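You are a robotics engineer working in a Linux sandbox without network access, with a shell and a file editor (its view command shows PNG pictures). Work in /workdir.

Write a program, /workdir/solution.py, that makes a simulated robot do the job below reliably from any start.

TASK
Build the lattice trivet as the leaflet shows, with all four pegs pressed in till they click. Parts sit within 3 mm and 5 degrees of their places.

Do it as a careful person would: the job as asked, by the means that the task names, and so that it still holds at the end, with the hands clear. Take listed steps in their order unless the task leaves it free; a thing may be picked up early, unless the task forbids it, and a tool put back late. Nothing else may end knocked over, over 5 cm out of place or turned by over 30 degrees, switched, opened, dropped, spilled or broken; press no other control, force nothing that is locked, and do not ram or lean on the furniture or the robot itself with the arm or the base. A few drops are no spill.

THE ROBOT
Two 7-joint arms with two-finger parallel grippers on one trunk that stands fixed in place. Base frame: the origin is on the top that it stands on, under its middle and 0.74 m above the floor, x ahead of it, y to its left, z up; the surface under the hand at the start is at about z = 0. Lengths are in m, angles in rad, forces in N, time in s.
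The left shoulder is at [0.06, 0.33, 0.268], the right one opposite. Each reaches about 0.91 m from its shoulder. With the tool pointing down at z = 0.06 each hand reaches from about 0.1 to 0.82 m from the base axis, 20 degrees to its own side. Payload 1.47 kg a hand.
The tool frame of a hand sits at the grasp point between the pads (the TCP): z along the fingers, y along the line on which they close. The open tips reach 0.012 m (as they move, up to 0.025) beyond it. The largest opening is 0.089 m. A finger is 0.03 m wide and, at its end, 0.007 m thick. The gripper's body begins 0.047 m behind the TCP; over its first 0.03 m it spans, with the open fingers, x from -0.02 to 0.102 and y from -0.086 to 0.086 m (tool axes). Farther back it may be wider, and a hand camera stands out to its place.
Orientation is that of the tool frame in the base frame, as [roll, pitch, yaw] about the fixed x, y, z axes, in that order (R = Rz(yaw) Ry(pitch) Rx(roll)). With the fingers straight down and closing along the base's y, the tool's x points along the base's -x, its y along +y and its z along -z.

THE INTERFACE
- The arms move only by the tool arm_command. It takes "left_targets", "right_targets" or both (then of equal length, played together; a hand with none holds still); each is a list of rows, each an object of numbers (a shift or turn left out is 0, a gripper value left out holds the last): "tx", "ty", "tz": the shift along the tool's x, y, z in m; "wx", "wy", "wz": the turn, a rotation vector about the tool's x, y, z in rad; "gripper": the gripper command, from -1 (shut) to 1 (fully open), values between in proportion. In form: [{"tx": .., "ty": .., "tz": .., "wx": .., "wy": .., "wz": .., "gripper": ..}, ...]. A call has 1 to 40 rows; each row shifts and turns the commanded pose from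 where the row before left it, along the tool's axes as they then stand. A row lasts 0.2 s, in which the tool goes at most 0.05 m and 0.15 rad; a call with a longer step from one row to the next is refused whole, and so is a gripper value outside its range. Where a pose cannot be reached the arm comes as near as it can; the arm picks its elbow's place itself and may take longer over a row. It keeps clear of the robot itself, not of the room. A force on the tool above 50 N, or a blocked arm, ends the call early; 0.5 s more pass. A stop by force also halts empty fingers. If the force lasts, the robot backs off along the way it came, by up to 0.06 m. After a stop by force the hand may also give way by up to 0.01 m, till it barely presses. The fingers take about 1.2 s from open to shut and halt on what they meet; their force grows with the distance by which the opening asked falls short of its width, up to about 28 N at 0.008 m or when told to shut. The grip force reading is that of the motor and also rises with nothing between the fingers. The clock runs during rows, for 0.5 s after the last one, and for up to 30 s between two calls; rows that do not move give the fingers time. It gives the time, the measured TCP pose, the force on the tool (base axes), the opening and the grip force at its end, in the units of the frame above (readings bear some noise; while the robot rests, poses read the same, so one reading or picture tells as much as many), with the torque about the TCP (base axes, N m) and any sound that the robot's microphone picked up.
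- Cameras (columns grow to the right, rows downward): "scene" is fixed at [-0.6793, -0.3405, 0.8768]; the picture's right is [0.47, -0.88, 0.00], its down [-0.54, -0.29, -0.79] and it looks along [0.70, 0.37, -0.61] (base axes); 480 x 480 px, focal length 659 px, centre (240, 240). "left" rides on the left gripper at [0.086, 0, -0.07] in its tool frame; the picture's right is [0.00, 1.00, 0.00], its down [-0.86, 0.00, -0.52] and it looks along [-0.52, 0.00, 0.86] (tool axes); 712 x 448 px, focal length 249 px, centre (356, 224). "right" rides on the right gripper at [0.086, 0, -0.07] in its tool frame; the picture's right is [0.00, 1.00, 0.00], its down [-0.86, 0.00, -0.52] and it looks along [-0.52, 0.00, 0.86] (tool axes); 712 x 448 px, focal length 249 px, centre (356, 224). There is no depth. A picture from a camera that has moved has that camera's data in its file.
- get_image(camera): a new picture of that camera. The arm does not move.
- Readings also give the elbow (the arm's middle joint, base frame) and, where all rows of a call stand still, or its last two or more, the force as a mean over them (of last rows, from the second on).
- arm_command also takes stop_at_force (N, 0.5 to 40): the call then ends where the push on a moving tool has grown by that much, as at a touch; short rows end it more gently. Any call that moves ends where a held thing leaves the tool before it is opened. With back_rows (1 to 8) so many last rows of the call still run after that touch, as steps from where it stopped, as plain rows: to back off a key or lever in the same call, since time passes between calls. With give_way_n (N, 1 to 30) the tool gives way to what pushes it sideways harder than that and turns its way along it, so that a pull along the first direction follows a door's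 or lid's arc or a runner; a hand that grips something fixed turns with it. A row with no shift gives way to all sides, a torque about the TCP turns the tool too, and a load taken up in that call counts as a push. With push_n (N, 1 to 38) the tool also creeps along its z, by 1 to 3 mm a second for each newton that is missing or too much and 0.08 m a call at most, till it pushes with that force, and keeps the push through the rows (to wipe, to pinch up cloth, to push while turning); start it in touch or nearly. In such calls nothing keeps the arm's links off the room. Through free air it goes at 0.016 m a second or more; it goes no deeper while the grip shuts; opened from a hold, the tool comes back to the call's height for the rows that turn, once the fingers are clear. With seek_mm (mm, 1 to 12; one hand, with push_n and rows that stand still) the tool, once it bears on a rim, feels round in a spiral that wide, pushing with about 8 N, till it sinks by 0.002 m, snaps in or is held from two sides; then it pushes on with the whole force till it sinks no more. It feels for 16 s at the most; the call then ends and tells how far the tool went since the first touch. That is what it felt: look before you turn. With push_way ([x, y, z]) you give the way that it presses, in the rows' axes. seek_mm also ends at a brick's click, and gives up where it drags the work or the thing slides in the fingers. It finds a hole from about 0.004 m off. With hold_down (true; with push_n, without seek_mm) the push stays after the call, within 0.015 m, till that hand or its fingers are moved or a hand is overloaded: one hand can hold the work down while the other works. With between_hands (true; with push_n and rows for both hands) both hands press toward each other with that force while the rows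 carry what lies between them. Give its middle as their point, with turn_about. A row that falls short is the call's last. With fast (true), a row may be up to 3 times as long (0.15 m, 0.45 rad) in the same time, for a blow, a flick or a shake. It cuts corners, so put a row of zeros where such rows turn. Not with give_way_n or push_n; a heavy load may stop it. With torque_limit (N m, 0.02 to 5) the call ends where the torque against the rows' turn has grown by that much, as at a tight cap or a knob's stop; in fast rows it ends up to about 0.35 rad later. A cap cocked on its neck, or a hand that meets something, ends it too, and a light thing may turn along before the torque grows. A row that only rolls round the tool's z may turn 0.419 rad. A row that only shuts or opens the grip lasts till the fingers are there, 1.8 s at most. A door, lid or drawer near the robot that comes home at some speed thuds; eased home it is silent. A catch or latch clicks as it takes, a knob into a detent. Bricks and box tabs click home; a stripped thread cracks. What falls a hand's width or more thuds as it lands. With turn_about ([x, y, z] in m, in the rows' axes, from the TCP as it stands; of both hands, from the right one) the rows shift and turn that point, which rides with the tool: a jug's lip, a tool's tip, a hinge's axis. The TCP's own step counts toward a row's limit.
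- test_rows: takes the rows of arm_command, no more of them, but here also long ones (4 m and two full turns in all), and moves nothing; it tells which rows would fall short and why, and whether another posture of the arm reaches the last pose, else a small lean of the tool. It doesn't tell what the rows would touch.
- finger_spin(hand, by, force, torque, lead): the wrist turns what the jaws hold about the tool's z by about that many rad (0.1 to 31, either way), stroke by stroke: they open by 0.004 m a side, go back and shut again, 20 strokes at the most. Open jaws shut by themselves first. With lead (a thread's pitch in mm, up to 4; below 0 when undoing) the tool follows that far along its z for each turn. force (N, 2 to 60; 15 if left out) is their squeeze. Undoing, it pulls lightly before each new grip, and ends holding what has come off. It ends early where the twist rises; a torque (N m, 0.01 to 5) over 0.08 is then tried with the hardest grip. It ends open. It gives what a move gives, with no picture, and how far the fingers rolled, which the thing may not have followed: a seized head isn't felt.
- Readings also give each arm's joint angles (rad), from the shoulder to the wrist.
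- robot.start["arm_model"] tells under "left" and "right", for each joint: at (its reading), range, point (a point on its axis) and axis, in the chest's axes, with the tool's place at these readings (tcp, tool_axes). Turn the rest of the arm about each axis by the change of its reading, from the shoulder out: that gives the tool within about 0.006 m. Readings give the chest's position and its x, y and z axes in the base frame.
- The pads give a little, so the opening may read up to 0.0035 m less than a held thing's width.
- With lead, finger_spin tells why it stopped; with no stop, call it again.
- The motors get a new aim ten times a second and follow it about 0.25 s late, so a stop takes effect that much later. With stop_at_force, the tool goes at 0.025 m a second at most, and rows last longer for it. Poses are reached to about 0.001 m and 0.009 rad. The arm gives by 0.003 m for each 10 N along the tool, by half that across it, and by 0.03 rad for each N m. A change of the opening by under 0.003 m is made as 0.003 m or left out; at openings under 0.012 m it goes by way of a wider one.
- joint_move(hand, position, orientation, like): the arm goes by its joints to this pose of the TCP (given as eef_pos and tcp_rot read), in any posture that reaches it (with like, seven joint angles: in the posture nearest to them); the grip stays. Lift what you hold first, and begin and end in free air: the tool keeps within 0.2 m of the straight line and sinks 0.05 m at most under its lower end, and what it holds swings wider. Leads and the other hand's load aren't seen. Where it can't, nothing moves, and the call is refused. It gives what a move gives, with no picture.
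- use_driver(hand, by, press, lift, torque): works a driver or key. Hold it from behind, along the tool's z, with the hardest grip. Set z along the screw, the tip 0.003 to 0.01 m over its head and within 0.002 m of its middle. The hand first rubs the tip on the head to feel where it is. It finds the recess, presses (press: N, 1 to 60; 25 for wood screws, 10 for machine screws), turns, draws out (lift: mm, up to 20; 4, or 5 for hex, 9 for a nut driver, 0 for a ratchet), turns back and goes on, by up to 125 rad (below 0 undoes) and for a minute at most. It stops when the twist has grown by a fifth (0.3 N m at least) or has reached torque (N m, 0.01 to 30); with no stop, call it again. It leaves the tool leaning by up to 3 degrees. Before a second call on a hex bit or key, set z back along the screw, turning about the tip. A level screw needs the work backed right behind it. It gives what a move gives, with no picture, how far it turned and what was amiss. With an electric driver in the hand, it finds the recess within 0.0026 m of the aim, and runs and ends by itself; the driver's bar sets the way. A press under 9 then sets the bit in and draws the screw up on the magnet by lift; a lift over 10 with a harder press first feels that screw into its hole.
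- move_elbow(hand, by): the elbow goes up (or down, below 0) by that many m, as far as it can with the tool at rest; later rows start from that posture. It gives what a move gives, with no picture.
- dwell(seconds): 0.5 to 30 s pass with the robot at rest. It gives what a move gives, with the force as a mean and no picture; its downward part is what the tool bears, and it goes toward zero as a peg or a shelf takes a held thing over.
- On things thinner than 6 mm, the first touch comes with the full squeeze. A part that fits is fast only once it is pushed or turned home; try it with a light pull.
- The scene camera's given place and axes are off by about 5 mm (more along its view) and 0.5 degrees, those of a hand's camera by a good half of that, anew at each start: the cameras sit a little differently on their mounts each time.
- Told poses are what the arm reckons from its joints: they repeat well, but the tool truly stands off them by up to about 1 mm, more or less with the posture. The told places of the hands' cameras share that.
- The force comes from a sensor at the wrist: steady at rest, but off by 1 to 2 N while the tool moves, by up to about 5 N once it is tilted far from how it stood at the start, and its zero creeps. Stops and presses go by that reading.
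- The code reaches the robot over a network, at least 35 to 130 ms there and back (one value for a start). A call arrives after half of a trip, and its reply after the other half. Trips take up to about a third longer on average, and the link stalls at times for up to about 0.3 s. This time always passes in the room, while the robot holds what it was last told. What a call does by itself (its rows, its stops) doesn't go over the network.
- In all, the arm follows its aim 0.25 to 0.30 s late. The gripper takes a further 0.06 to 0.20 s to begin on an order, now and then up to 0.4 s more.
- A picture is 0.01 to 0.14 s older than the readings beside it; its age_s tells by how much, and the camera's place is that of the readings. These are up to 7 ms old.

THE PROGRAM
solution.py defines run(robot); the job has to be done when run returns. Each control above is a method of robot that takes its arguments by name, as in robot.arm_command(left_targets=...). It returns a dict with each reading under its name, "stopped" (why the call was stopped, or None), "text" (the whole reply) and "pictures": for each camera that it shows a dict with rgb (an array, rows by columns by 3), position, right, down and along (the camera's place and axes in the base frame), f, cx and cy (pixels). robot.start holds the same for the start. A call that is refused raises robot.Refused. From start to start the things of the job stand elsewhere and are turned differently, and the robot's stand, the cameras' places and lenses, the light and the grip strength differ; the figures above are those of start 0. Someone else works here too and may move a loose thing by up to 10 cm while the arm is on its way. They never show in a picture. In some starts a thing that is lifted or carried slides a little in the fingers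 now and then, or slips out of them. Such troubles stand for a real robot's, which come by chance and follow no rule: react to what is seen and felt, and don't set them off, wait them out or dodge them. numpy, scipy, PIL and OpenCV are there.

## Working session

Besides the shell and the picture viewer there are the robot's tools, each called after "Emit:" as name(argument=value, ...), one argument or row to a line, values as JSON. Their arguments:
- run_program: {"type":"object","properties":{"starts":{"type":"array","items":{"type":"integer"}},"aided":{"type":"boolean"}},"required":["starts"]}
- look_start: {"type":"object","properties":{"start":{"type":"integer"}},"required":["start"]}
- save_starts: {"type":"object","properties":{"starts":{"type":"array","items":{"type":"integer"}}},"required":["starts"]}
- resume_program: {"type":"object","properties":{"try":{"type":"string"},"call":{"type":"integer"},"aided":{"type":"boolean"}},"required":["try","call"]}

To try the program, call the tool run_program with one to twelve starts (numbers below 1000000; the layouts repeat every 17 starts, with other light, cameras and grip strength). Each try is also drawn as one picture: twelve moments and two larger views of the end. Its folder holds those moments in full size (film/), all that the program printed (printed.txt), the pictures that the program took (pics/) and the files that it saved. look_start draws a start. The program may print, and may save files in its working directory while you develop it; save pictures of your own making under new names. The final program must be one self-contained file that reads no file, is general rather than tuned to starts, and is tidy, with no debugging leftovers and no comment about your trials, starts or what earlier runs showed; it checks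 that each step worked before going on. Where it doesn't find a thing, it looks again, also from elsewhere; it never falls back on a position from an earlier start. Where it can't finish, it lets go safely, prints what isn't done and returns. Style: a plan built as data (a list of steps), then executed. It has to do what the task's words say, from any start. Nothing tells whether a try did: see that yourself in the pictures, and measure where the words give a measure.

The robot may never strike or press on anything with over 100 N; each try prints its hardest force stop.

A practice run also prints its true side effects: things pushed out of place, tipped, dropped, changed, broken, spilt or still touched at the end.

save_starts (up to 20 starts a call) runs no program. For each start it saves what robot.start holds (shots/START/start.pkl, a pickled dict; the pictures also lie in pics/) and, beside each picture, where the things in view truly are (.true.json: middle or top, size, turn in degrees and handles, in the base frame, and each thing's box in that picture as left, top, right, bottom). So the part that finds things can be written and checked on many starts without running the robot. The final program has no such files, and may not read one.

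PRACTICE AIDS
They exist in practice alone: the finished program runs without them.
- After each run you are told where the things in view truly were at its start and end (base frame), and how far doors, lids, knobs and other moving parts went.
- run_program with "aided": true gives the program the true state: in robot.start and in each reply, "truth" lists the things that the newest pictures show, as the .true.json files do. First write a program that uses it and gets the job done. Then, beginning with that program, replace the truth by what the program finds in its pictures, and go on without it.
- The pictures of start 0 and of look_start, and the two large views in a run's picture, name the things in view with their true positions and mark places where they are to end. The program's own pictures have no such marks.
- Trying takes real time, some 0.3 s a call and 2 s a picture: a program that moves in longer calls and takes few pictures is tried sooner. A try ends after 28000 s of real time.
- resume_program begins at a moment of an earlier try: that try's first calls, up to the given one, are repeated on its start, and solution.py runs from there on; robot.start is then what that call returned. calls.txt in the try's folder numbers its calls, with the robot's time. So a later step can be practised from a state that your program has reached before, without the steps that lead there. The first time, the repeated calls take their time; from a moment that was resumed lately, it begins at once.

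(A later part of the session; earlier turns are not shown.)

```bash
cd /workdir; ls; ls src dev; wc -l src/*.py; cat build.sh
```

```text
build.sh
dev
old
pics
runs
shots
solution.py
src
start0
dev:
base.py
col.py
core.py
data.py
e1.py
e2.py
ed.py
exp1.py
exp2.py
fit0.py
g1.py
g2.py
g3.py
g4.py
g5.py
ik.py
kin0.py
lay.py
ld.py
lefts.png
lg.sh
m1.pkl
m1.py
m2.py
m3.py
mont.py
p1.py
p2.py
p3.py
probe.py
q.py
q2.py
res.sh
rights.png
scenes0.png
scenes1.png
show.py
survey_old.py
t1.py
t2.py
t3.py
t4.py
t5.py
t6.py
t7.py
up.py
v.py
v004.png
v006.png
v008.png
v011.png
v013.png
v015.png
v018.png
v020.png
v022.png
v025.png
v028.png
v031.png
z.png
z1.png

src:
a_geometry.py
b_vision.py
c_finding.py
d_kinematics.py
e_arm.py
f_job.py
z_dev.py
  220 src/a_geometry.py
  184 src/b_vision.py
  170 src/c_finding.py
  144 src/d_kinematics.py
  157 src/e_arm.py
  581 src/f_job.py
   68 src/z_dev.py
 1524 total
cd /workdir && cat src/[a-z]_*.py > solution.py && python -c "import ast;ast.parse(open('solution.py').read())"
```

```bash
cd /workdir; cat src/f_job.py
```

```text
# ---------------------------------------------------------------- the job

VIEWPOINTS = {"left": [(0.40, 0.42, 180, 18), (0.40, 0.31, 180, 18), (0.32, 0.12, 150, 18)],
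              "right": [(0.33, -0.13, 180, 15), (0.33, -0.02, 180, 15), (0.21, -0.04, 240, 0)]}
KIT = {"dark": 4, "pale": 4, "keeper": 2, "block": 1, "peg": 4}
# How far the fingertips reach down a part's sides. They must stay above the lattice, whose cells are too small.
GRIP_DEPTH = {"dark": 13 * MM, "pale": 6 * MM, "keeper": 5.5 * MM, "peg": 9 * MM}
# Grips as (mm along the part, degrees of lean, how much worse than the best).
BAR_GRIPS = [(0, 0, 0.0), (-32, 0, 0.5), (-62, 0, 1.6), (32, 0, 1.3), (62, 0, 2.2)]
PEG_GRIPS = [(0, 0, 0.0), (0, 20, 1.5), (0, -20, 1.5)]
JAW_ROOM = 11 * MM
CARRY = 45 * MM
RELAY = 2.0
IN_HAND = np.array([1 * MM, 2 * MM, 0.5 * MM, 0.3 * DEG, 0.4 * DEG, 1.5 * DEG])
IN_FRAME = np.array([3 * MM, 3 * MM, 5 * MM, 1 * DEG, 3 * DEG, 3 * DEG])
SEATED = np.array([2 * MM, 2 * MM, 3 * MM, 6 * DEG, 1.5 * DEG, 1.5 * DEG])


def grips(kind):
    """The tool's poses in a part's frame at which it can be held, each with its drawback."""
    size = SHAPES[kind].size
    return [(shift(along * MM, 0, size[2] - GRIP_DEPTH[kind]) @ spin(1, lean * DEG) @ shift(z=tip_reach(size[1])) @ DOWN,
             drawback) for along, lean, drawback in (PEG_GRIPS if kind == "peg" else BAR_GRIPS)]


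def same_poses(kind, pose):
    """The poses that a part's symmetry makes alike."""
    return [pose @ spin(2, angle * DEG) for angle in range(0, 360, 45 if kind == "peg" else 180)]


def first(option):
    return option[0]


@dataclass(eq=False)
class Place:
    """Where a part belongs, in the frame's axes."""
    name: str
    kind: str
    pose: np.ndarray


@dataclass
class Carry:
    """A way to move a loose part: by which arm and grip, from which of its poses, to which goals (none: a free spot)."""
    effort: float
    arm: Arm
    grip: np.ndarray
    source: Thing
    start: np.ndarray
    goals: list


class Job:
    def __init__(self, robot):
        self.arms = {hand: Arm(robot, hand) for hand in HANDS}
        self.room = Room()
        self.frame = self.working = None
        self.views, self.loose, self.filled, self.tried, self.done = [], [], [], [], set()
        for arm in self.arms.values():
            self.room.open_up(arm.pose)

    # ------------------------------------------------------------ getting about

    def other(self, arm):
        return self.arms[HANDS[arm.hand == "left"]]

    def travel(self, arm, pose, hover=0.0):
        """Takes the hand to that height above a pose, in a posture fit to work there; False where there is no way."""
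        other = self.other(arm).balls()
        cost, posture = self.room.stance(arm.hand, pose, hover, other)
        track = self.room.route(arm.hand, arm.joints, posture, arm.riding, other) if cost < UNSAFE else None
        if track is None:
            note("no way", arm.hand, cost, pose[:3, 3])
            return False
        stops = [*chain(arm.hand, np.array(track))[0][:-1], shift(z=hover) @ pose]
        return all(arm.jump(stop, joints) for stop, joints in zip(stops, track))

    def park(self, arm):
        """Takes the hand up and as far to its own side as the room is known to allow."""
        side, spots = np.sign(BASES[arm.hand][1]), []
        for bearing, yaw in itertools.product(np.arange(-15, 91, 15) * DEG * side, (110 * DEG, -110 * DEG)):
            spot = tool_pose(*BASES[arm.hand] + 0.27 * turn(2, bearing)[:2, 0], HIGH, bearing + yaw)
            spots.append((self.room.stance(arm.hand, spot)[0] - bearing * side, spot))
        if not any(self.travel(arm, spot) for _, spot in sorted(spots, key=first)[:4]):
            raise Trouble(f"the {arm.hand} arm cannot make room")

    def take_turn(self, arm):
        if arm is not self.working:
            self.park(self.other(arm))
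            self.working = arm

    def ways_round(self, arm, kind, pose, grip):
        """The alike poses at which the arm can hold a part by this grip, each with its cost; the easiest first."""
        options = []
        for alike in same_poses(kind, pose):
            cost, posture = self.room.stance(arm.hand, alike @ grip, CARRY)
            if cost < UNSAFE:
                options.append((cost + 0.05 * abs(posture[6]), alike))
        return sorted(options, key=first)[:3]

    def visit(self, arm, kind, pose, grip):
        """Takes the hand over a part's pose; gives the alike pose that it came to, or None."""
        self.take_turn(arm)
        for _, alike in self.ways_round(arm, kind, pose, grip):
            if arm.reaches(alike @ grip) and self.travel(arm, alike @ grip, CARRY - pose[2, 3]):
                return alike
        return None

    # ------------------------------------------------------------ looking

    def built(self):
        """The frame and what sits in it, in the base frame."""
        return [self.frame] + [Thing(place.kind, self.frame.pose @ place.pose) for place in self.filled]

    def overview(self, arm, swing=0.0):
        self.take_turn(arm)
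        return [arm.look() for x, y, yaw, tilt in VIEWPOINTS[arm.hand]
                if self.travel(arm, tool_pose(x, y, HIGH, yaw * DEG + swing, tilt * DEG))]

    def close_looks(self, arm, height):
        """Pictures of the frame from three sides."""
        self.take_turn(arm)
        x, y = self.frame.pose[:2, 3]
        home = np.arctan2(*(BASES[arm.hand] - (x, y))[::-1])
        return [arm.look() for swing in (-80, 0, 80) if self.travel(arm, tool_pose(x, y, height, home + swing * DEG))]

    def see_frame(self, view, in_hand=()):
        before, others = self.frame.pose, [*self.built()[1:], *in_hand]
        share, frame = locate(self.frame, view, others)
        if share < 0.55:
            raise Trouble("the frame is not where it was")
        self.frame = fit(frame, [view], FINE[1:], AFLOAT * (1, 1, 1, 0.3, 0.3, 1), others)
        note("frame", support(self.frame, view, others), step_of(inv(before) @ self.frame.pose) * 1e3)

    def refind_frame(self, views, in_hand=()):
        """Searches the pictures for the frame and what sits in it; False where they do not show it."""
        evidence = table_map(views, TABLE_AREA, 9 * MM, lambda view: view.wood)
        peaks = footprint_peaks(evidence, TABLE_AREA, SHAPES["frame"].boxes, 0.3)[:3]
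        checks = []
        for pose in [self.frame.pose] + [pose @ spin(2, yaw) for _, pose in peaks for yaw in (0, np.pi / 2)]:
            guess = Thing("frame", min(same_poses("frame", pose), key=lambda alike: -alike[:3, 0] @ self.frame.pose[:3, 0]))
            others = [*in_hand] + [Thing(place.kind, guess.pose @ place.pose) for place in self.filled]
            checks += [locate(guess, view, others) for view in best_views(guess, views)[:2]]
        share, frame = max(checks, key=first)
        note("refind", share, step_of(inv(self.frame.pose) @ frame.pose) * 1e3)
        if share > 0.6:
            self.frame = frame
            self.room.open_up(frame.pose, 0.2)
        return share > 0.6

    def ready_hands(self):
        for arm in self.arms.values():
            arm.grip(22 * MM)

    def find_frame(self):
        for swing, arm in itertools.product((0, 0.7, -0.7), self.arms.values()):
            self.views += self.overview(arm, swing)
            self.room.leaflet = self.room.leaflet or find_leaflet(self.views)
            for self.frame in find_wood(self.views, {"frame": 1}):
                return self.room.open_up(self.frame.pose, 0.2)
        raise Trouble("the frame is not to be seen")

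    def calibrate(self, hand):
        """Measures the camera's mounting on the frame, and its height by touching the table inside it."""
        arm = self.arms[hand]
        views = self.close_looks(arm, 0.14)
        if len(views) < 2:
            raise Trouble(f"the {hand} hand cannot look at the frame")
        for view in views:
            self.see_frame(view)
        arm.mount = true_mount(arm.mount, self.frame, views)
        views[-1].remount(arm.mount)
        seen = self.frame = fit(self.frame, views[-1:], COARSE[2:] + FINE, AFLOAT)
        arm.move(at_height(arm.aim, tip_reach(arm.gap) + CARRY))
        self.see_frame(arm.look())
        for _ in range(3):
            arm.settle()
            arm.feel(at_height(arm.aim, tip_reach(arm.gap) - 8 * MM))
            arm.settle()
            error = arm.tips - seen.pose[2, 3]
            note("touch", hand, error, arm.force, step_of(arm.mount) * 1e3)
            if abs(error) < 4 * MM:
                break
        arm.move(at_height(arm.aim, 0.14))
        if abs(error) > 4 * MM:
            raise Trouble("the table is not felt where it is seen")
        arm.mount = inv(views[-1].tool) @ shift(z=error) @ views[-1].camera
        self.views += views
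        for view in self.views:
            view.remount(self.arms[view.hand].mount)

    def missing(self):
        counts = {kind: count - sum(part.kind == kind for part in self.loose + self.filled) for kind, count in KIT.items()}
        return {kind: count for kind, count in counts.items() if count > 0}

    def block_holes(self):
        """The poses of pegs that stand in their block."""
        return [block.pose @ shift(x * MM, 0, 4 * MM)
                for block in self.loose if block.kind == "block" for x in (-75, -25, 25, 75)]

    def take_stock(self):
        """Lists the loose parts that the pictures show."""
        self.loose = []
        wanted = {kind: count for kind, count in self.missing().items() if kind != "peg"}
        self.loose = find_wood(self.views, wanted, self.built())
        for pose in self.block_holes():
            share, peg = locate_peg(pose, best_views(Thing("peg", pose), self.views)[0], 8 * MM)
            self.loose += [peg] * int(share > 0.6)
        for thing in self.loose:
            self.room.open_up(thing.pose)
        note("found", self.room.leaflet is not None, self.missing())

    def find_parts(self):
        self.views += self.overview(self.arms["right"])
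        self.room.leaflet = find_leaflet(self.views) or self.room.leaflet
        self.take_stock()

    def holds(self, place, views):
        """Whether the pictures show the place's part in it."""
        part = Thing(place.kind, self.frame.pose @ place.pose)
        others = [self.frame] + [Thing(p.kind, self.frame.pose @ p.pose) for p in self.filled if p is not place]
        views = best_views(part, views)[:2]
        if place.kind == "peg":
            part = scan(part, views[0], np.array([part.pose @ shift(z=z * MM) for z in range(-1, 18)]), others)
        seen = fit(part, views, FINE, IN_FRAME * (0.3 if place.kind == "peg" else 1), others)
        off, share = step_of(inv(part.pose) @ seen.pose), min(support(seen, view, others)[0] for view in views)
        note("holds", place.name, share, off * 1e3)
        return share > 0.55 and (np.abs(off) < SEATED).all()

    def survey(self):
        """Takes in the whole table anew."""
        arm = self.working
        self.views = self.overview(arm) + self.overview(self.other(arm))
        if not self.refind_frame(self.views):
            raise Trouble("the frame is not to be seen")
        close = self.close_looks(self.working, 0.18)
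        self.views += close
        self.refind_frame(close)
        for place in PLACES:
            there = self.holds(place, close or self.views)
            self.filled = [p for p in self.filled if p is not place] + [place] * int(there)
            if not there:
                self.done.discard(place.name)
        self.take_stock()

    # ------------------------------------------------------------ fetching

    def finger_room(self, part, tool):
        """The least room between the opened fingertips and the things round a part."""
        tips = finger_boxes(part.shape.size[1] + JAW_ROOM)[[0, 3]]
        points = apply(tool, np.vstack([grid_in(tip.clip((-1, -1, 0), 1), 5 * MM) for tip in tips]))
        return min(box_distance(thing.shape.boxes, apply(inv(thing.pose), points)).min()
                   for thing in self.built() + self.loose if thing is not part)

    def carries(self, kind, seat):
        """Ways to bring a loose part of this kind to its seat, or to where the other hand can; the easiest first."""
        ways = [(arm, grip, drawback, self.ways_round(arm, kind, seat, grip))
                for arm in self.arms.values() for grip, drawback in grips(kind)]
        found = []
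        for source, (arm, grip, drawback, puts) in itertools.product([t for t in self.loose if t.kind == kind], ways):
            relays = [way[2] + way[3][0][0] for way in ways if way[0] is not arm and way[3] and kind != "peg"]
            for take, start in self.ways_round(arm, kind, source.pose, grip):
                room = self.finger_room(source, start @ grip)
                if room < -2 * MM:
                    continue
                effort = take + drawback + 0.5 * (arm is not self.working) + apart(start, seat) + 200 * max(0, 3 * MM - room)
                effort += sum(1.5 for hand, tool in self.tried if hand == arm.hand and apart(tool, start @ grip) < 10 * MM)
                if puts:
                    found.append(Carry(effort + puts[0][0], arm, grip, source, start, [goal for _, goal in puts]))
                if relays:
                    found.append(Carry(effort + RELAY + min(relays), arm, grip, source, start, []))
        found.sort(key=lambda carry: carry.effort)
        note("plan", kind, [(round(c.effort, 1), c.arm.hand[0], round(c.grip[0, 3] * 1e3), not c.goals) for c in found[:4]])
        return found[:24]

    def reach_part(self, kind, seat):
        """Brings a hand over a part that it can carry."""
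        for carry in self.carries(kind, seat):
            arm, tool = carry.arm, carry.start @ carry.grip
            self.take_turn(arm)
            if (arm.reaches(tool) and (not carry.goals or any(arm.reaches(goal @ carry.grip) for goal in carry.goals))
                    and self.travel(arm, tool, CARRY) and arm.can(tool)):
                self.tried.append((arm.hand, tool))
                return carry
            note("cannot", carry.arm.hand)
        raise Trouble("no hand can carry the part")

    def pick(self, carry):
        """Takes the part and lifts it."""
        arm, kind = carry.arm, carry.source.kind
        width = SHAPES[kind].size[1]
        arm.grip(width + JAW_ROOM)
        view = arm.look()
        if kind == "peg":
            share, part = locate_peg(carry.start, view, 12 * MM)
        else:
            share, part = locate(Thing(kind, carry.start), view, self.built())
            part = fit(part, [view], FINE[1:], AFLOAT * (1, 1, 1, 0.2, 0.2, 1), self.built())
        note("see", kind, share, step_of(inv(carry.start) @ part.pose) * 1e3, part.pose[2, 3] * 1e3)
        if share < 0.55:
            raise Trouble("the part is not where it was")
        tool = flat(*part.pose[:3, 3], yaw_of(part.pose)) @ carry.grip
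        arm.move(at_height(tool, arm.aim[2, 3]), shift(z=GRIP_DEPTH[kind] + 5 * MM) @ tool)
        arm.settle()
        if arm.feel(tool, force=4.0, step=4 * MM):
            raise Trouble("the fingers met something beside the part")
        arm.grip(0)
        note("grip", arm.gap * 1e3, step_of(inv(tool) @ arm.pose) * 1e3)
        if abs(arm.gap - width) > 3 * MM:
            raise Trouble("the fingers did not close on the part")
        self.loose = [thing for thing in self.loose if thing is not carry.source]
        held = inv(arm.pose) @ part.pose
        arm.held = Thing(kind, shift(y=-held[1, 3]) @ held)
        arm.move(shift(z=CARRY) @ arm.aim, step=0.015)
        self.see_held(arm, arm.look())

    def see_held(self, arm, view):
        """Measures how the part lies in the fingers, in which it may have slid."""
        if not arm.holding:
            raise Trouble("the part has slipped out")
        before, others = arm.load(), self.built()
        part = fit(before, [view], FINE, IN_HAND, others)
        slides = [shift(x * MM, 0, z * MM) @ shift(z=0.02) @ spin(1, pitch * DEG) @ shift(z=-0.02)
                  for x in range(-14, 15) for z in range(-8, 7, 2) for pitch in range(-14, 15)]
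        slid = scan(before, view, arm.pose @ np.array(slides) @ arm.held.pose, others)
        slid = fit(slid, [view], FINE, IN_HAND * (2, 1, 3, 1, 3, 1), others)
        if support(slid, view, others)[0] > support(part, view, others)[0] + 0.06:
            note("SLID", support(part, view, others))
            part = slid
        note("held", support(part, view, others), step_of(inv(before.pose) @ part.pose) * 1e3, arm.gap * 1e3, spy(part, view))
        arm.held = Thing(part.kind, inv(arm.pose) @ part.pose)

    def let_go(self, arm):
        arm.grip(arm.gap + 8 * MM)
        arm.held = None

    def free_spots(self, arm):
        """Poses on the table for the held bar, the best for both hands first."""
        kind, outline = arm.held.kind, grid_in(arm.held.shape.bounds * (1, 1, 0), 20 * MM)
        spots = []
        for x, y, yaw in itertools.product(np.arange(0.14, 0.6, 0.03), np.arange(-0.2, 0.5, 0.03), range(0, 180, 30)):
            spot = flat(x, y, 0, yaw * DEG)
            room = min(box_distance(thing.shape.bounds[None], apply(inv(thing.pose) @ spot, outline)).min()
                       for thing in [self.frame, *self.loose])
            if room > 25 * MM and self.room.on_table(apply(spot, outline)):
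                spots.append((max(abs(apart(spot, shift(*base)) - 0.42) for base in BASES.values()) - min(room, 0.05), spot))
        options = []
        for drawback, spot in sorted(spots, key=first)[:20]:
            for hand, grip in ((arm, inv(arm.held.pose)), (self.other(arm), grips(kind)[0][0])):
                drawback += min([cost for cost, _ in self.ways_round(hand, kind, spot, grip)], default=UNSAFE)
            options.append((drawback, spot))
        return [spot for _, spot in sorted(options, key=first)]

    def put_away(self, arm):
        """Puts the held bar on a free spot of the table, or the held peg back into its block."""
        kind = arm.held.kind
        spots = self.free_spots(arm) if kind != "peg" else [
            pose for pose in self.block_holes() if all(apart(pose, t.pose) > 10 * MM for t in self.loose if t.kind == "peg")]
        for spot in spots[:8]:
            spot = self.visit(arm, kind, spot, inv(arm.held.pose))
            if spot is not None:
                view = arm.look()
                self.see_held(arm, view)
                if kind == "peg":
                    spot = locate_hole(spot @ shift(z=14 * MM), view, [arm.load()])[1].pose @ shift(z=-14 * MM)
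                tool = spot @ inv(arm.held.pose)
                arm.move(shift(z=20 * MM) @ tool, step=0.015)
                arm.settle()
                arm.feel(shift(z=-2 * MM) @ tool, force=2.0)
                self.loose.append(Thing(kind, spot))
                self.let_go(arm)
                return arm.rise(CARRY)
        raise Trouble("there is no free spot for the part")

    # ------------------------------------------------------------ placing

    def line_up(self, arm, slot, offset):
        """Brings the held part to an offset from its slot by sight; gives the last picture."""
        for again in (False, True):
            view = arm.look()
            self.see_held(arm, view)
            self.see_frame(view, [arm.load()])
            tool = self.frame.pose @ slot @ offset @ inv(arm.held.pose)
            arm.move(*[at_height(tool, max(arm.aim[2, 3], tool[2, 3]))] * (not again), tool, step=0.015)
        return view

    def lower_slat(self, arm, slot):
        """Dips the near end into its pocket and slides it to the pocket's back, so that the far end clears."""
        dark = arm.held.kind == "dark"
        rim, back = (TOP - FLOOR, -1) if dark else (LOW_WALL - FLOOR, -0.5)
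        self.line_up(arm, slot, shift(z=TOP - FLOOR + 5 * MM))
        seat, end = self.frame.pose @ slot, shift(arm.held.shape.bounds[0, 0])

        def tool(along, depth, tilt=0, swing=0):
            dipped = shift(along * MM, 0, rim - depth * MM) @ spin(2, swing * DEG) @ spin(1, -tilt * DEG)
            return seat @ end @ dipped @ inv(arm.held.pose @ end)

        def borne():
            arm.settle()
            note("borne", arm.force - free, step_of(inv(seat) @ arm.load().pose) * 1e3)
            return arm.force[2] - free[2] > 1.1

        arm.move(tool(1, -2.5, 4), step=0.015)
        arm.settle()
        free = arm.force
        touched = any(arm.feel(goal, force=8) for goal in (tool(1, 2.5, 4), tool(back, 2.5, 4), tool(back, 3)))
        if dark:
            for swing in (0.5, -0.5, 0.9, -0.9):
                if touched or not borne():
                    break
                touched = arm.feel(tool(-1.5, 3, 0, swing), force=8)
            if touched or borne():
                return False
        arm.feel(tool(-0.3, 18.5 if dark else 4), force=8)
        height = (inv(seat) @ arm.load().pose)[2, 3]
        note("entered", touched, height * 1e3, arm.force)
        return height < (4 * MM if dark else rim)

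    def lower_keeper(self, arm, slot):
        """Comes down just outside the high walls' ends, then moves in against them."""
        outward = np.sign(slot[1, 3] * slot[1, 1])
        self.line_up(arm, slot, shift(0, outward * 1.5 * MM, 15 * MM))
        seat = self.frame.pose @ slot
        arm.settle()
        low = shift(z=seat[2, 3] + 11 * MM - arm.tips) @ at_height(arm.aim, arm.pose[2, 3])
        arm.feel(low, shift(*-outward * 1.7 * MM * seat[:3, 1]) @ low, force=4)
        note("entered", arm.force, step_of(inv(seat) @ arm.load().pose) * 1e3)
        return (inv(seat) @ arm.load().pose)[2, 3] < 9 * MM

    def lower_peg(self, arm, slot):
        """Goes into the keeper's hole, and on till the peg is stuck."""
        view = self.line_up(arm, slot, shift(z=TOP - FLOOR + 15 * MM))
        seat = self.frame.pose @ slot
        share, hole = locate_hole(seat @ shift(z=TOP - FLOOR), view, [arm.load()])
        note("hole", share, step_of(inv(seat) @ hole.pose) * 1e3)
        if share < 0.6 or apart(hole.pose, seat) > 3 * MM:
            raise Trouble("the keeper's hole is not in line")
        grip = inv(arm.held.pose)
        arm.move(hole.pose @ shift(z=3 * MM) @ grip, step=0.015)
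        arm.settle()
        arm.feel(hole.pose @ shift(z=-4 * MM) @ grip, seat @ shift(z=14 * MM) @ grip, force=5)
        note("entered", arm.force, step_of(inv(seat) @ arm.load().pose) * 1e3)
        if self.peg_is_in(arm):
            arm.push(8)
            note("pushed", arm.force, step_of(inv(seat) @ arm.load().pose) * 1e3)
        return self.peg_is_in(arm)

    def peg_is_in(self, arm):
        """Whether the held peg is so deep in a hole that it would lift the frame."""
        offs = [(inv(self.frame.pose @ place.pose) @ arm.load().pose)[:3, 3] for place in PLACES if place.kind == "peg"]
        return arm.held.kind == "peg" and any(np.hypot(x, y) < 5 * MM and z < 17.5 * MM for x, y, z in offs)

    def put_in(self, place):
        """Fetches a part, by way of the other hand where need be, and leaves it in its place."""
        lower = {"keeper": self.lower_keeper, "peg": self.lower_peg}.get(place.kind, self.lower_slat)
        for _ in range(4):
            wanted = bool(self.working.held) and self.working.held.kind == place.kind
            if not self.working.held:
                carry = self.reach_part(place.kind, self.frame.pose @ place.pose)
                self.pick(carry)
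                wanted = bool(carry.goals)
            arm = self.working
            for _ in range(3 * wanted):
                goal = self.visit(arm, place.kind, self.frame.pose @ place.pose, inv(arm.held.pose))
                if goal is None:
                    break
                if lower(arm, inv(self.frame.pose) @ goal):
                    self.let_go(arm)
                    self.filled.append(place)
                    return arm.rise(max(0, TOP + 28 * MM - arm.tips))
                arm.move(shift(z=CARRY - arm.load().pose[2, 3]) @ arm.aim, step=0.015)
            self.put_away(arm)
        raise Trouble("the part does not go in")

    def press_home(self, place):
        """Presses the part down with the shut fingertips, whose height then tells how it sits."""
        part = Thing(place.kind, self.frame.pose @ place.pose)
        arm, top = self.working, part.pose[2, 3] + part.shape.size[2]
        if box_distance(part.shape.bounds[None] + [[0, 0, 0], [0, 0, 0.07]], (inv(part.pose) @ arm.pose)[None, :3, 3]) > 12 * MM:
            if all(self.visit(hand, place.kind, part.pose, shift(z=0.06) @ DOWN) is None for hand in (arm, self.other(arm))):
                raise Trouble("no hand can reach the part")
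            arm = self.working
        arm.grip(0)
        if place.kind == "peg":
            arm.move(tool_pose(*part.pose[:2, 3], top + 18 * MM + tip_reach(0), yaw_of(arm.aim @ DOWN)))
            snapped = False
            for force in (8, 14, 19, 24, 29, 34, 38, 38):
                arm.push(force)
                snapped |= "snap" in arm.text
                note("press", force, (arm.tips - top) * 1e3, arm.force)
                if snapped and arm.tips - top < 1.5 * MM:
                    break
        else:
            arm.settle()
            for force in (6, 14):
                arm.feel(shift(z=top - 10 * MM - arm.tips) @ arm.aim, force=force)
                note("press", force, (arm.tips - top) * 1e3, arm.force)
                if arm.tips - top < 1.2 * MM:
                    break
        high = arm.tips - top
        arm.move(at_height(arm.aim, LOW))
        arm.grip(22 * MM)
        view = arm.look()
        self.see_frame(view)
        if not self.holds(place, [view]) or abs(high) > 2 * MM:
            raise Trouble("the part does not sit in its place")

    def install(self, place):
        if place not in self.filled:
            self.put_in(place)
        self.press_home(place)
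        self.tried = []

    def stand_back(self):
        self.park(self.working)

    # ------------------------------------------------------------ after trouble

    def recover(self):
        """Lifts the hand clear, and looks anew at whatever may have changed."""
        arm = self.working
        arm.look()
        if arm.held and arm.holding and self.peg_is_in(arm) or not arm.holding and arm.gap > 3 * MM:
            self.let_go(arm)
        arm.held = arm.held if arm.holding else None
        arm.move(at_height(arm.aim, max(arm.aim[2, 3], 0.12)), step=0.015)
        view = arm.look()
        if arm.held:
            before = self.frame.pose
            if self.refind_frame([view], [arm.load()]) and apart(before, self.frame.pose) > 8 * MM:
                return
            self.put_away(arm)
        arm.grip(22 * MM)
        if "find the parts" in self.done:
            self.survey()
        else:
            self.views = []
            self.find_frame()


PLACES = [
    *[Place(f"lay dark slat {i + 1}", "dark", flat(0, y * MM, FLOOR, 0)) for i, y in enumerate(LANES)],
    *[Place(f"lay pale slat {i + 1}", "pale", flat(x * MM, 0, FLOOR, np.pi / 2)) for i, x in enumerate(LANES)],
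    *[Place(f"lay keeper {i + 1}", "keeper", flat(0, y * MM, LOW_WALL, 0)) for i, y in enumerate((-HOLE, HOLE))],
    *[Place(f"press in peg {i + 1}", "peg", flat(x * MM, y * MM, FLOOR, 0))
      for i, (y, x) in enumerate(itertools.product((-HOLE, HOLE), repeat=2))],
]
PLAN = [
    ("ready the hands", Job.ready_hands, ()),
    ("find the frame", Job.find_frame, ()),
    *[(f"calibrate the {hand} hand", Job.calibrate, (hand,)) for hand in HANDS],
    ("find the parts", Job.find_parts, ()),
    *[(place.name, Job.install, (place,)) for place in PLACES],
    ("check the trivet", Job.survey, ()),
    ("stand back", Job.stand_back, ()),
]
MOST_TROUBLES = 4


def run(robot):
    job, troubles, lost = Job(robot), 0, False
    dev_start(job)
    while steps := [step for step in PLAN if step[0] not in job.done]:
        name, action, arguments = steps[0]
        try:
            if lost:
                job.recover()
                lost = False
                continue
            dev_step(job, name)
            action(job, *arguments)
            job.done.add(name)
        except Trouble as trouble:
            note("TROUBLE", trouble)
            print(f"{name}: {trouble}")
            troubles, lost = troubles + 1, True
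            if troubles > MOST_TROUBLES:
                return
```

```bash
cd /workdir; cat src/a_geometry.py src/b_vision.py
```

```text
"""Builds the lattice trivet: dark slats, pale slats, keeper bars, then four pegs pressed home."""
import itertools
from dataclasses import dataclass

import cv2
import numpy as np
from scipy.optimize import least_squares
from scipy.spatial.transform import Rotation

MM = 1e-3
DEG = np.pi / 180
HANDS = ("left", "right")
inv = np.linalg.inv


# ---------------------------------------------------------------- poses (4 x 4 matrices)

def pose_of(place=(0, 0, 0), axes=np.eye(3)):
    pose = np.eye(4)
    pose[:3, :3], pose[:3, 3] = axes, place
    return pose


def turn(axis, angle):
    """Rotation matrices about x (0), y (1) or z (2), for one angle or an array of them."""
    angle = np.asarray(angle, float)
    i, j = (axis + 1) % 3, (axis + 2) % 3
    axes = np.zeros(angle.shape + (3, 3))
    axes[..., axis, axis] = 1
    axes[..., i, i] = axes[..., j, j] = np.cos(angle)
    axes[..., j, i], axes[..., i, j] = np.sin(angle), -np.sin(angle)
    return axes


def shift(x=0.0, y=0.0, z=0.0):
    return pose_of((x, y, z))


def spin(axis, angle):
    return pose_of(axes=turn(axis, angle))


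def flat(x, y, z, yaw):
    return pose_of((x, y, z), turn(2, yaw))


def twist(step):
    return pose_of(step[:3], Rotation.from_rotvec(step[3:]).as_matrix())


def step_of(pose):
    return np.r_[pose[:3, 3], Rotation.from_matrix(pose[:3, :3]).as_rotvec()]


def apply(pose, points):
    return points @ pose[:3, :3].T + pose[:3, 3]


def wrap(angle):
    return (angle + np.pi) % (2 * np.pi) - np.pi


def yaw_of(pose):
    return np.arctan2(pose[1, 0], pose[0, 0])


def at_height(pose, z):
    return shift(z=z - pose[2, 3]) @ pose


def apart(one, other):
    return np.linalg.norm(one[:2, 3] - other[:2, 3])


DOWN = pose_of(axes=np.diag([-1.0, 1.0, -1.0]))


def tool_pose(x, y, z, yaw, tilt=0.0):
    """Fingers down, the hand camera facing yaw; a tilt makes it look more steeply down."""
    return flat(x, y, z, yaw) @ spin(1, tilt) @ DOWN


# ---------------------------------------------------------------- shapes

def box(x0, x1, y0, y1, z0, z1):
    """A box from its bounds in mm, as its lowest and highest corner in m."""
    return np.sort([[x0, y0, z0], [x1, y1, z1]], axis=0) * MM


def corners(bounds):
    return np.array(list(itertools.product(*bounds.T)))


def grid_in(bounds, spacing):
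    ticks = [np.linspace(a, b, int(np.ceil((b - a) / spacing)) + 1) for a, b in bounds.T]
    return np.array(list(itertools.product(*ticks)))


def box_distance(boxes, points):
    """Distance of each point from the nearest box, below zero inside."""
    out = np.abs(points[:, None] - boxes.mean(1)) - (boxes[:, 1] - boxes[:, 0]) / 2
    return (np.linalg.norm(np.maximum(out, 0), axis=2) + np.minimum(out.max(2), 0)).min(1)


def behind(boxes, eye, points):
    """Which points the boxes hide from the eye."""
    ray = points - eye
    ray = np.where(np.abs(ray) < 1e-9, 1e-9, ray)[:, None]
    one, two = (boxes[:, 0] + 0.1 * MM - eye) / ray, (boxes[:, 1] - 0.1 * MM - eye) / ray
    enter, leave = np.minimum(one, two).max(2), np.maximum(one, two).min(2)
    return ((enter < leave) & (enter < 1) & (leave > 0)).any(1)


class Shape:
    """A union of boxes, with samples of its outer edges and of the rims (x, y, z, radius) of its holes."""
    black = False

    def __init__(self, boxes, rims=(), spacing=2 * MM):
        self.boxes = np.array(boxes)
        self.bounds = np.array([self.boxes[:, 0].min(0), self.boxes[:, 1].max(0)])
        self.size = self.bounds[1] - self.bounds[0]
        points, tangents, unit = [], [], np.eye(3)
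        for bounds, a, i, j in itertools.product(self.boxes, range(3), (0, 1), (0, 1)):
            u, v = (a + 1) % 3, (a + 2) % 3
            count = max(1, int((bounds[1, a] - bounds[0, a]) / spacing))
            line = np.interp(np.arange(count) + 0.5, (0, count), bounds[:, a])[:, None] * unit[a]
            line += bounds[i, u] * unit[u] + bounds[j, v] * unit[v]
            filled = sum(box_distance(self.boxes, line + (s * unit[u] + t * unit[v]) * 0.1 * MM) < 0
                         for s in (-1, 1) for t in (-1, 1))
            points.append(line[filled == 1])
            tangents.append(np.tile(unit[a], (len(points[-1]), 1)))
        ring = turn(2, np.arange(20) * np.pi / 10)
        for *middle, radius in rims:
            points.append((middle + radius * ring[:, :, 0]) * MM)
            tangents.append(ring[:, :, 1])
        self.points, self.tangents = np.vstack(points), np.vstack(tangents)

    def edges(self, eye):
        seen = ~behind(self.boxes, eye, self.points)
        return self.points[seen], self.tangents[seen]

    def hulls(self):
        return [corners(bounds) for bounds in self.boxes]

    def balls(self, pose):
        """A row of balls (x, y, z, radius) that stands for the shape at a pose."""
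        radius, along = self.size[1:].min() / 2, self.size.argmax()
        ends = np.tile(self.bounds.mean(0), (2, 1))
        ends[:, 2] = radius
        ends[:, along] = self.bounds[:, along] + (radius, -radius)
        return np.c_[apply(pose, np.linspace(*ends, 6)), [radius] * 6]


class Turned(Shape):
    """A black thing whose outline is a stack of cylinders (radius, bottom, top in mm) about the z axis."""
    black = True

    def __init__(self, drums, height):
        super().__init__([box(-0.7 * r, 0.7 * r, -0.7 * r, 0.7 * r, low, high) for r, low, high in drums])
        self.drums = np.array(drums) * MM
        widest = max(drums)[0]
        self.bounds = box(-widest, widest, -widest, widest, 0, height)
        self.size = self.bounds[1] - self.bounds[0]

    def hulls(self):
        ring = turn(2, np.arange(24) * np.pi / 12)[:, :, 0]
        return [np.vstack([r * ring + (0, 0, z) for z in (low, high)]) for r, low, high in self.drums]

    def edges(self, eye):
        facing = np.arctan2(eye[1], eye[0])
        points, tangents = [], []
        for r, low, high in self.drums:
            ring = turn(2, facing + np.arange(32) * np.pi / 16)
            for z in (low, high):
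                points.append(r * ring[:, :, 0] + (0, 0, z))
                tangents.append(ring[:, :, 1])
            for side in np.array([-1, 1]) * np.arccos(min(1.0, r / np.hypot(*eye[:2]))):
                heights = np.arange(low + 0.5 * MM, high, MM)[:, None]
                points.append(r * turn(2, facing + side)[:, 0] + heights * (0, 0, 1))
                tangents.append(np.tile([0.0, 0, 1], (len(heights), 1)))
        points, tangents = np.vstack(points), np.vstack(tangents)
        ray = (eye - points) / np.linalg.norm(eye - points, axis=1, keepdims=True)
        way = points[:, None] + np.geomspace(0.5 * MM, 30 * MM, 20)[:, None] * ray[:, None]
        seen = np.ones(len(points), bool)
        for r, low, high in self.drums - (0.03 * MM, 0, 0):
            seen &= ~((np.hypot(way[..., 0], way[..., 1]) < r) & (way[..., 2] > low) & (way[..., 2] < high)).any(1)
        return points[seen], tangents[seen]


def teeth(half_length):
    """The spans (mm) that the four notches leave along a slat or a wall."""
    return np.r_[-half_length, (LANES[:, None] + (-4.9, 4.9)).ravel(), half_length].reshape(-1, 2)


def frame_boxes():
    for s in (-1, 1):
        yield from (box(77 * s, 95 * s, -95, 95, 0, 6), box(-95, 95, 77 * s, 95 * s, 0, 6),
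                    box(87 * s, 95 * s, -77, 77, 0, 26), box(-95, 95, 87 * s, 95 * s, 0, 16))
        for a, b in teeth(77):
            yield from (box(77 * s, 95 * s, a, b, 0, 26), box(a, b, 77 * s, 95 * s, 0, 16))
        for t in (-1, 1):
            yield box(77 * s, 95 * s, 77 * t, 95 * t, 0, 16)


# The kit, in mm. Each shape's origin is the middle of its underside, its x runs along it.
# The frame's high walls stand at its x ends.
LANES = np.array([-48, -16, 16, 48])
HOLE = 86
LEAN = 63 * DEG
FLOOR, LOW_WALL, TOP = 6 * MM, 16 * MM, 26 * MM
SHAPES = {
    "frame": Shape(list(frame_boxes()), [(x, y, 16, 4) for x in (-HOLE, HOLE) for y in (-HOLE, HOLE)], 3 * MM),
    "dark": Shape([box(-86.6, 86.6, -4.5, 4.5, 0, 10)] + [box(a, b, -4.5, 4.5, 0, 20) for a, b in teeth(86.6)]),
    "pale": Shape([box(-76.6, 76.6, -4.5, 4.5, 10, 20)] + [box(a, b, -4.5, 4.5, 0, 10) for a, b in teeth(86.6)]),
    "keeper": Shape([box(-95, 95, -8.6, 8.6, 0, 10)], [(x, 0, 10, 4) for x in (-HOLE, HOLE)]),
    "peg": Turned([(3.15, 2, 20), (7.6, 20, 28.5)], 30),
    "hole": Turned([(4, 0, 0)], 0),
    "block": Shape([box(-100, 100, -16, 16, 0, 18)]),
    "leaflet": Shape([box(-230, 230, 0, 300, -40, 0)], spacing=20 * MM),
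}


# ---------------------------------------------------------------- pictures

def tip_reach(gap):
    """How far the fingertips stand beyond the TCP at an opening."""
    return np.interp(gap, np.array([0, 13, 22, 31, 44, 89]) * MM, np.array([24.1, 25.2, 25.1, 24.8, 23.6, 12.2]) * MM)


def finger_boxes(gap):
    """Generous boxes round the fingers, in the tool's frame."""
    half, tip = gap / 2 / MM, tip_reach(gap) / MM
    return np.array([box(-wide, wide, s * (half + inner), s * (half + outer), top, low)
                     for s in (-1, 1) for wide, inner, outer, top, low in
                     ((16, -1, 10, -50, tip + 1.5), (17, 2, 22, -50, tip - 30), (18, 5, 45, -50, tip - 55))])


BASES = {"left": np.array([0.06, 0.33]), "right": np.array([0.06, -0.33])}
STAND = np.array([box(-50, 50, -25, 25, 0, 45), box(-25, 25, -50, 50, 0, 45), box(-40, 40, -40, 40, 0, 65),
                  box(-30, 30, -30, 30, 0, 110), box(-90, 80, -24, 24, 88, 115), box(-90, 30, -36, 36, 88, 115),
                  box(-60, 20, -22, 22, 110, 300), box(-130, -10, -22, 22, 300, 700)])
COLUMNS = np.array([box(15, 105, y - 45, y + 45, 0, 270) for y in (-330, 330)])


@dataclass
class Thing:
    kind: str
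    pose: np.ndarray

    @property
    def shape(self):
        return SHAPES[self.kind]


class View:
    """A hand camera's picture, prepared for measuring."""

    def __init__(self, picture, hand, tool, gap, mount):
        self.rgb = picture["rgb"]
        self.image = cv2.GaussianBlur(self.rgb.astype(np.float32), (0, 0), 0.6)
        self.log, self.shade = np.log(self.image + 4), -self.image.mean(2)
        self.hand, self.tool, self.gap, self.f = hand, tool, gap, picture["f"]
        self.centre = np.array([picture["cx"], picture["cy"]]) - 0.5
        self.size = np.array(self.rgb.shape[1::-1])
        warmth = cv2.GaussianBlur(self.log[..., 0] - self.log[..., 2], (0, 0), 0.7)
        self.remount(mount)
        calm = np.where(self.clear, cv2.blur(warmth, (7, 7)), 9).astype(np.float32)
        table = cv2.blur(cv2.morphologyEx(calm, cv2.MORPH_OPEN, np.ones((91, 91))).clip(max=1), (31, 31))
        self.wood = np.clip((warmth - table - 0.12) / 0.16, 0, 1)

    def remount(self, mount):
        """Sets the camera's pose in the tool's frame, and masks the gripper."""
        self.camera = self.tool @ mount
        self.clear = ~self.paint([corners(b) for b in finger_boxes(self.gap)], self.tool)
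        self.clear[-32:] = False

    def project(self, points, pose=np.eye(4)):
        seen = apply(inv(self.camera) @ pose, points)
        return seen[:, :2] / np.maximum(seen[:, 2:], 5 * MM) * self.f + self.centre

    def paint(self, hulls, pose):
        mask = np.zeros(self.size[::-1], np.uint8)
        for hull in hulls:
            outline = cv2.convexHull((self.project(hull, pose).clip(-3e4, 3e4) * 16).astype(np.int32))
            cv2.fillConvexPoly(mask, outline, 1, shift=4)
        return mask > 0

    def in_sight(self, pixels):
        u, v = np.rint(pixels).clip(0, self.size - 1).astype(int).T
        return ((pixels > 3) & (pixels < self.size - 4)).all(1) & self.clear[v, u]

    def hidden(self, points, things):
        """Which points (base frame) the robot's stand or the given things hide."""
        eye = self.camera[:3, 3]
        covered = behind(np.vstack([STAND, COLUMNS]), eye, points)
        for thing in things:
            back = inv(thing.pose)
            near = behind(thing.shape.bounds[None], apply(back, eye), apply(back, points))
            covered[near] |= behind(thing.shape.boxes, apply(back, eye), apply(back, points[near]))
        return covered

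    def edges(self, thing, others):
        """The thing's visible edge samples: their points, pixels and normals in the picture."""
        points, tangents = thing.shape.edges(apply(inv(thing.pose), self.camera[:3, 3]))
        pixels = self.project(points, thing.pose)
        seen = self.in_sight(pixels) & ~self.hidden(apply(thing.pose, points), others)
        points, pixels = points[seen], pixels[seen]
        along = self.project(points + tangents[seen] * 0.1 * MM, thing.pose) - pixels
        return points, pixels, along[:, ::-1] * (-1, 1) / (np.linalg.norm(along, axis=1, keepdims=True) + 1e-9)

    def outline(self, thing, others):
        """The edge samples on the thing's silhouette, with their normals pointing out."""
        points, pixels, normals = self.edges(thing, others)
        mask = self.paint(thing.shape.hulls(), thing.pose).astype(np.float32)
        side = sample(mask, pixels - 2 * normals) - sample(mask, pixels + 2 * normals)
        rim = np.abs(side) > 0.7
        return points[rim], pixels[rim], normals[rim] * np.sign(side[rim])[:, None]

    def marks(self, thing, others, wide=False):
        """The edge samples by which to find a thing, the layer that shows them, and the least step that counts."""
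        if thing.shape.black:
            return *self.outline(thing, others), self.shade, 5
        return (*self.outline(thing, others), self.wood, 0.12) if wide else (*self.edges(thing, others), self.image, 4)


def sample(image, pixels):
    if pixels.size == 0:
        return np.zeros(pixels.shape[:-1] + image.shape[2:])
    grid = pixels.reshape(len(pixels), -1, 2).astype(np.float32)
    values = cv2.remap(image, grid[..., 0], grid[..., 1], cv2.INTER_LINEAR, borderMode=cv2.BORDER_REPLICATE)
    return values.reshape(pixels.shape[:-1] + image.shape[2:])


def find_edges(image, pixels, normals, radius):
    """Offset and strength of the edge across each pixel: any edge in a colour image, a fall in a plain one."""
    steps = np.arange(-radius - 1, radius + 1.01, 0.5)
    line = pixels[:, None] + steps[:, None] * normals[:, None]
    aside = (normals[:, ::-1] * (-1, 1))[:, None]
    values = sum(sample(image, line + k * aside) for k in (-1, 0, 1)) / 3
    fall = values[:, :-2] - values[:, 2:]
    strength = np.linalg.norm(fall, axis=2) if fall.ndim == 3 else fall
    steps = steps[1:-1]
    best = (strength * np.exp(-0.5 * (steps / radius) ** 2)).argmax(1).clip(1, len(steps) - 2)
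    before, peak, after = (strength[np.arange(len(best)), best + k] for k in (-1, 0, 1))
    fine = np.clip(0.5 * (before - after) / np.minimum(before - 2 * peak + after, -1e-6), -1, 1)
    return steps[best] + 0.5 * fine, peak


# How far a pose may be off before a fit: x, y, z, roll, pitch, yaw in the thing's own axes.
ON_TABLE = np.array([20 * MM, 20 * MM, 1 * MM, 0.2 * DEG, 0.2 * DEG, 10 * DEG])
AFLOAT = np.array([20 * MM, 20 * MM, 5 * MM, 1 * DEG, 1 * DEG, 10 * DEG])
UPRIGHT = np.array([3 * MM, 3 * MM, 0.05 * MM, 0.05 * DEG, 0.05 * DEG, 0.05 * DEG])
COARSE, FINE = (12, 9, 6, 4), (3, 2, 1.5, 1.5)


def fit(thing, views, radii, slack, others=()):
    """Moves the thing till its edges lie on those in the views; wide searches use its outline against the table."""
    step = np.zeros(6)
    for radius in radii:
        now, matches = Thing(thing.kind, thing.pose @ twist(step)), []
        for view in views:
            points, pixels, normals, layer, least = view.marks(now, others, radius > FINE[0])
            offsets, strength = find_edges(layer, pixels, normals, radius)
            good = strength > least
            matches.append((view, points[good], (pixels + offsets[:, None] * normals)[good], normals[good]))

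        def misses(x):
            pose = thing.pose @ twist(x)
            return np.concatenate([((v.project(p, pose) - q) * n).sum(1) for v, p, q, n in matches])

        scale = radius / 4
        for _ in range(4):
            miss = misses(step)
            slope = np.column_stack([(misses(step + d) - miss) / 1e-6 for d in np.eye(6) * 1e-6])
            weight = 0.2 / (scale ** 2 + miss ** 2)
            step = step - np.linalg.solve(slope.T * weight @ slope + np.diag(slack ** -2.0),
                                          slope.T * weight @ miss + step / slack ** 2)
    return Thing(thing.kind, thing.pose @ twist(step))


def support(thing, view, others=()):
    """The share of the thing's visible edges that the picture bears out, and how many there are."""
    _, pixels, normals, layer, least = view.marks(thing, others)
    offsets, strength = find_edges(layer, pixels, normals, 2)
    return ((np.abs(offsets) < 0.7) & (strength > least)).sum() / max(len(pixels), 1), len(pixels)


def scan(thing, view, poses, others=()):
    """The thing at that one of many nearby poses where its edges match the picture best."""
    points, _, normals, layer, least = view.marks(thing, others)
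    scores = []
    for batch in np.array_split(poses, 1 + len(poses) // 2000):
        pixels = view.project((points @ batch[:, :3, :3].transpose(0, 2, 1) + batch[:, None, :3, 3]).reshape(-1, 3))
        seen = view.in_sight(pixels).reshape(len(batch), -1)
        pixels = pixels.reshape(len(batch), -1, 2)
        fall = sample(layer, pixels - normals) - sample(layer, pixels + normals)
        scores.append((np.tanh((np.linalg.norm(fall, axis=2) if fall.ndim == 3 else fall) / (5 * least)) * seen).sum(1))
    return Thing(thing.kind, poses[np.concatenate(scores).argmax()])


def nearby(pose, reach, spacing=MM):
    """Level shifts of a pose."""
    ticks = np.arange(-reach, reach + spacing / 2, spacing)
    return np.array([shift(x, y) for x in ticks for y in ticks]) @ pose
```

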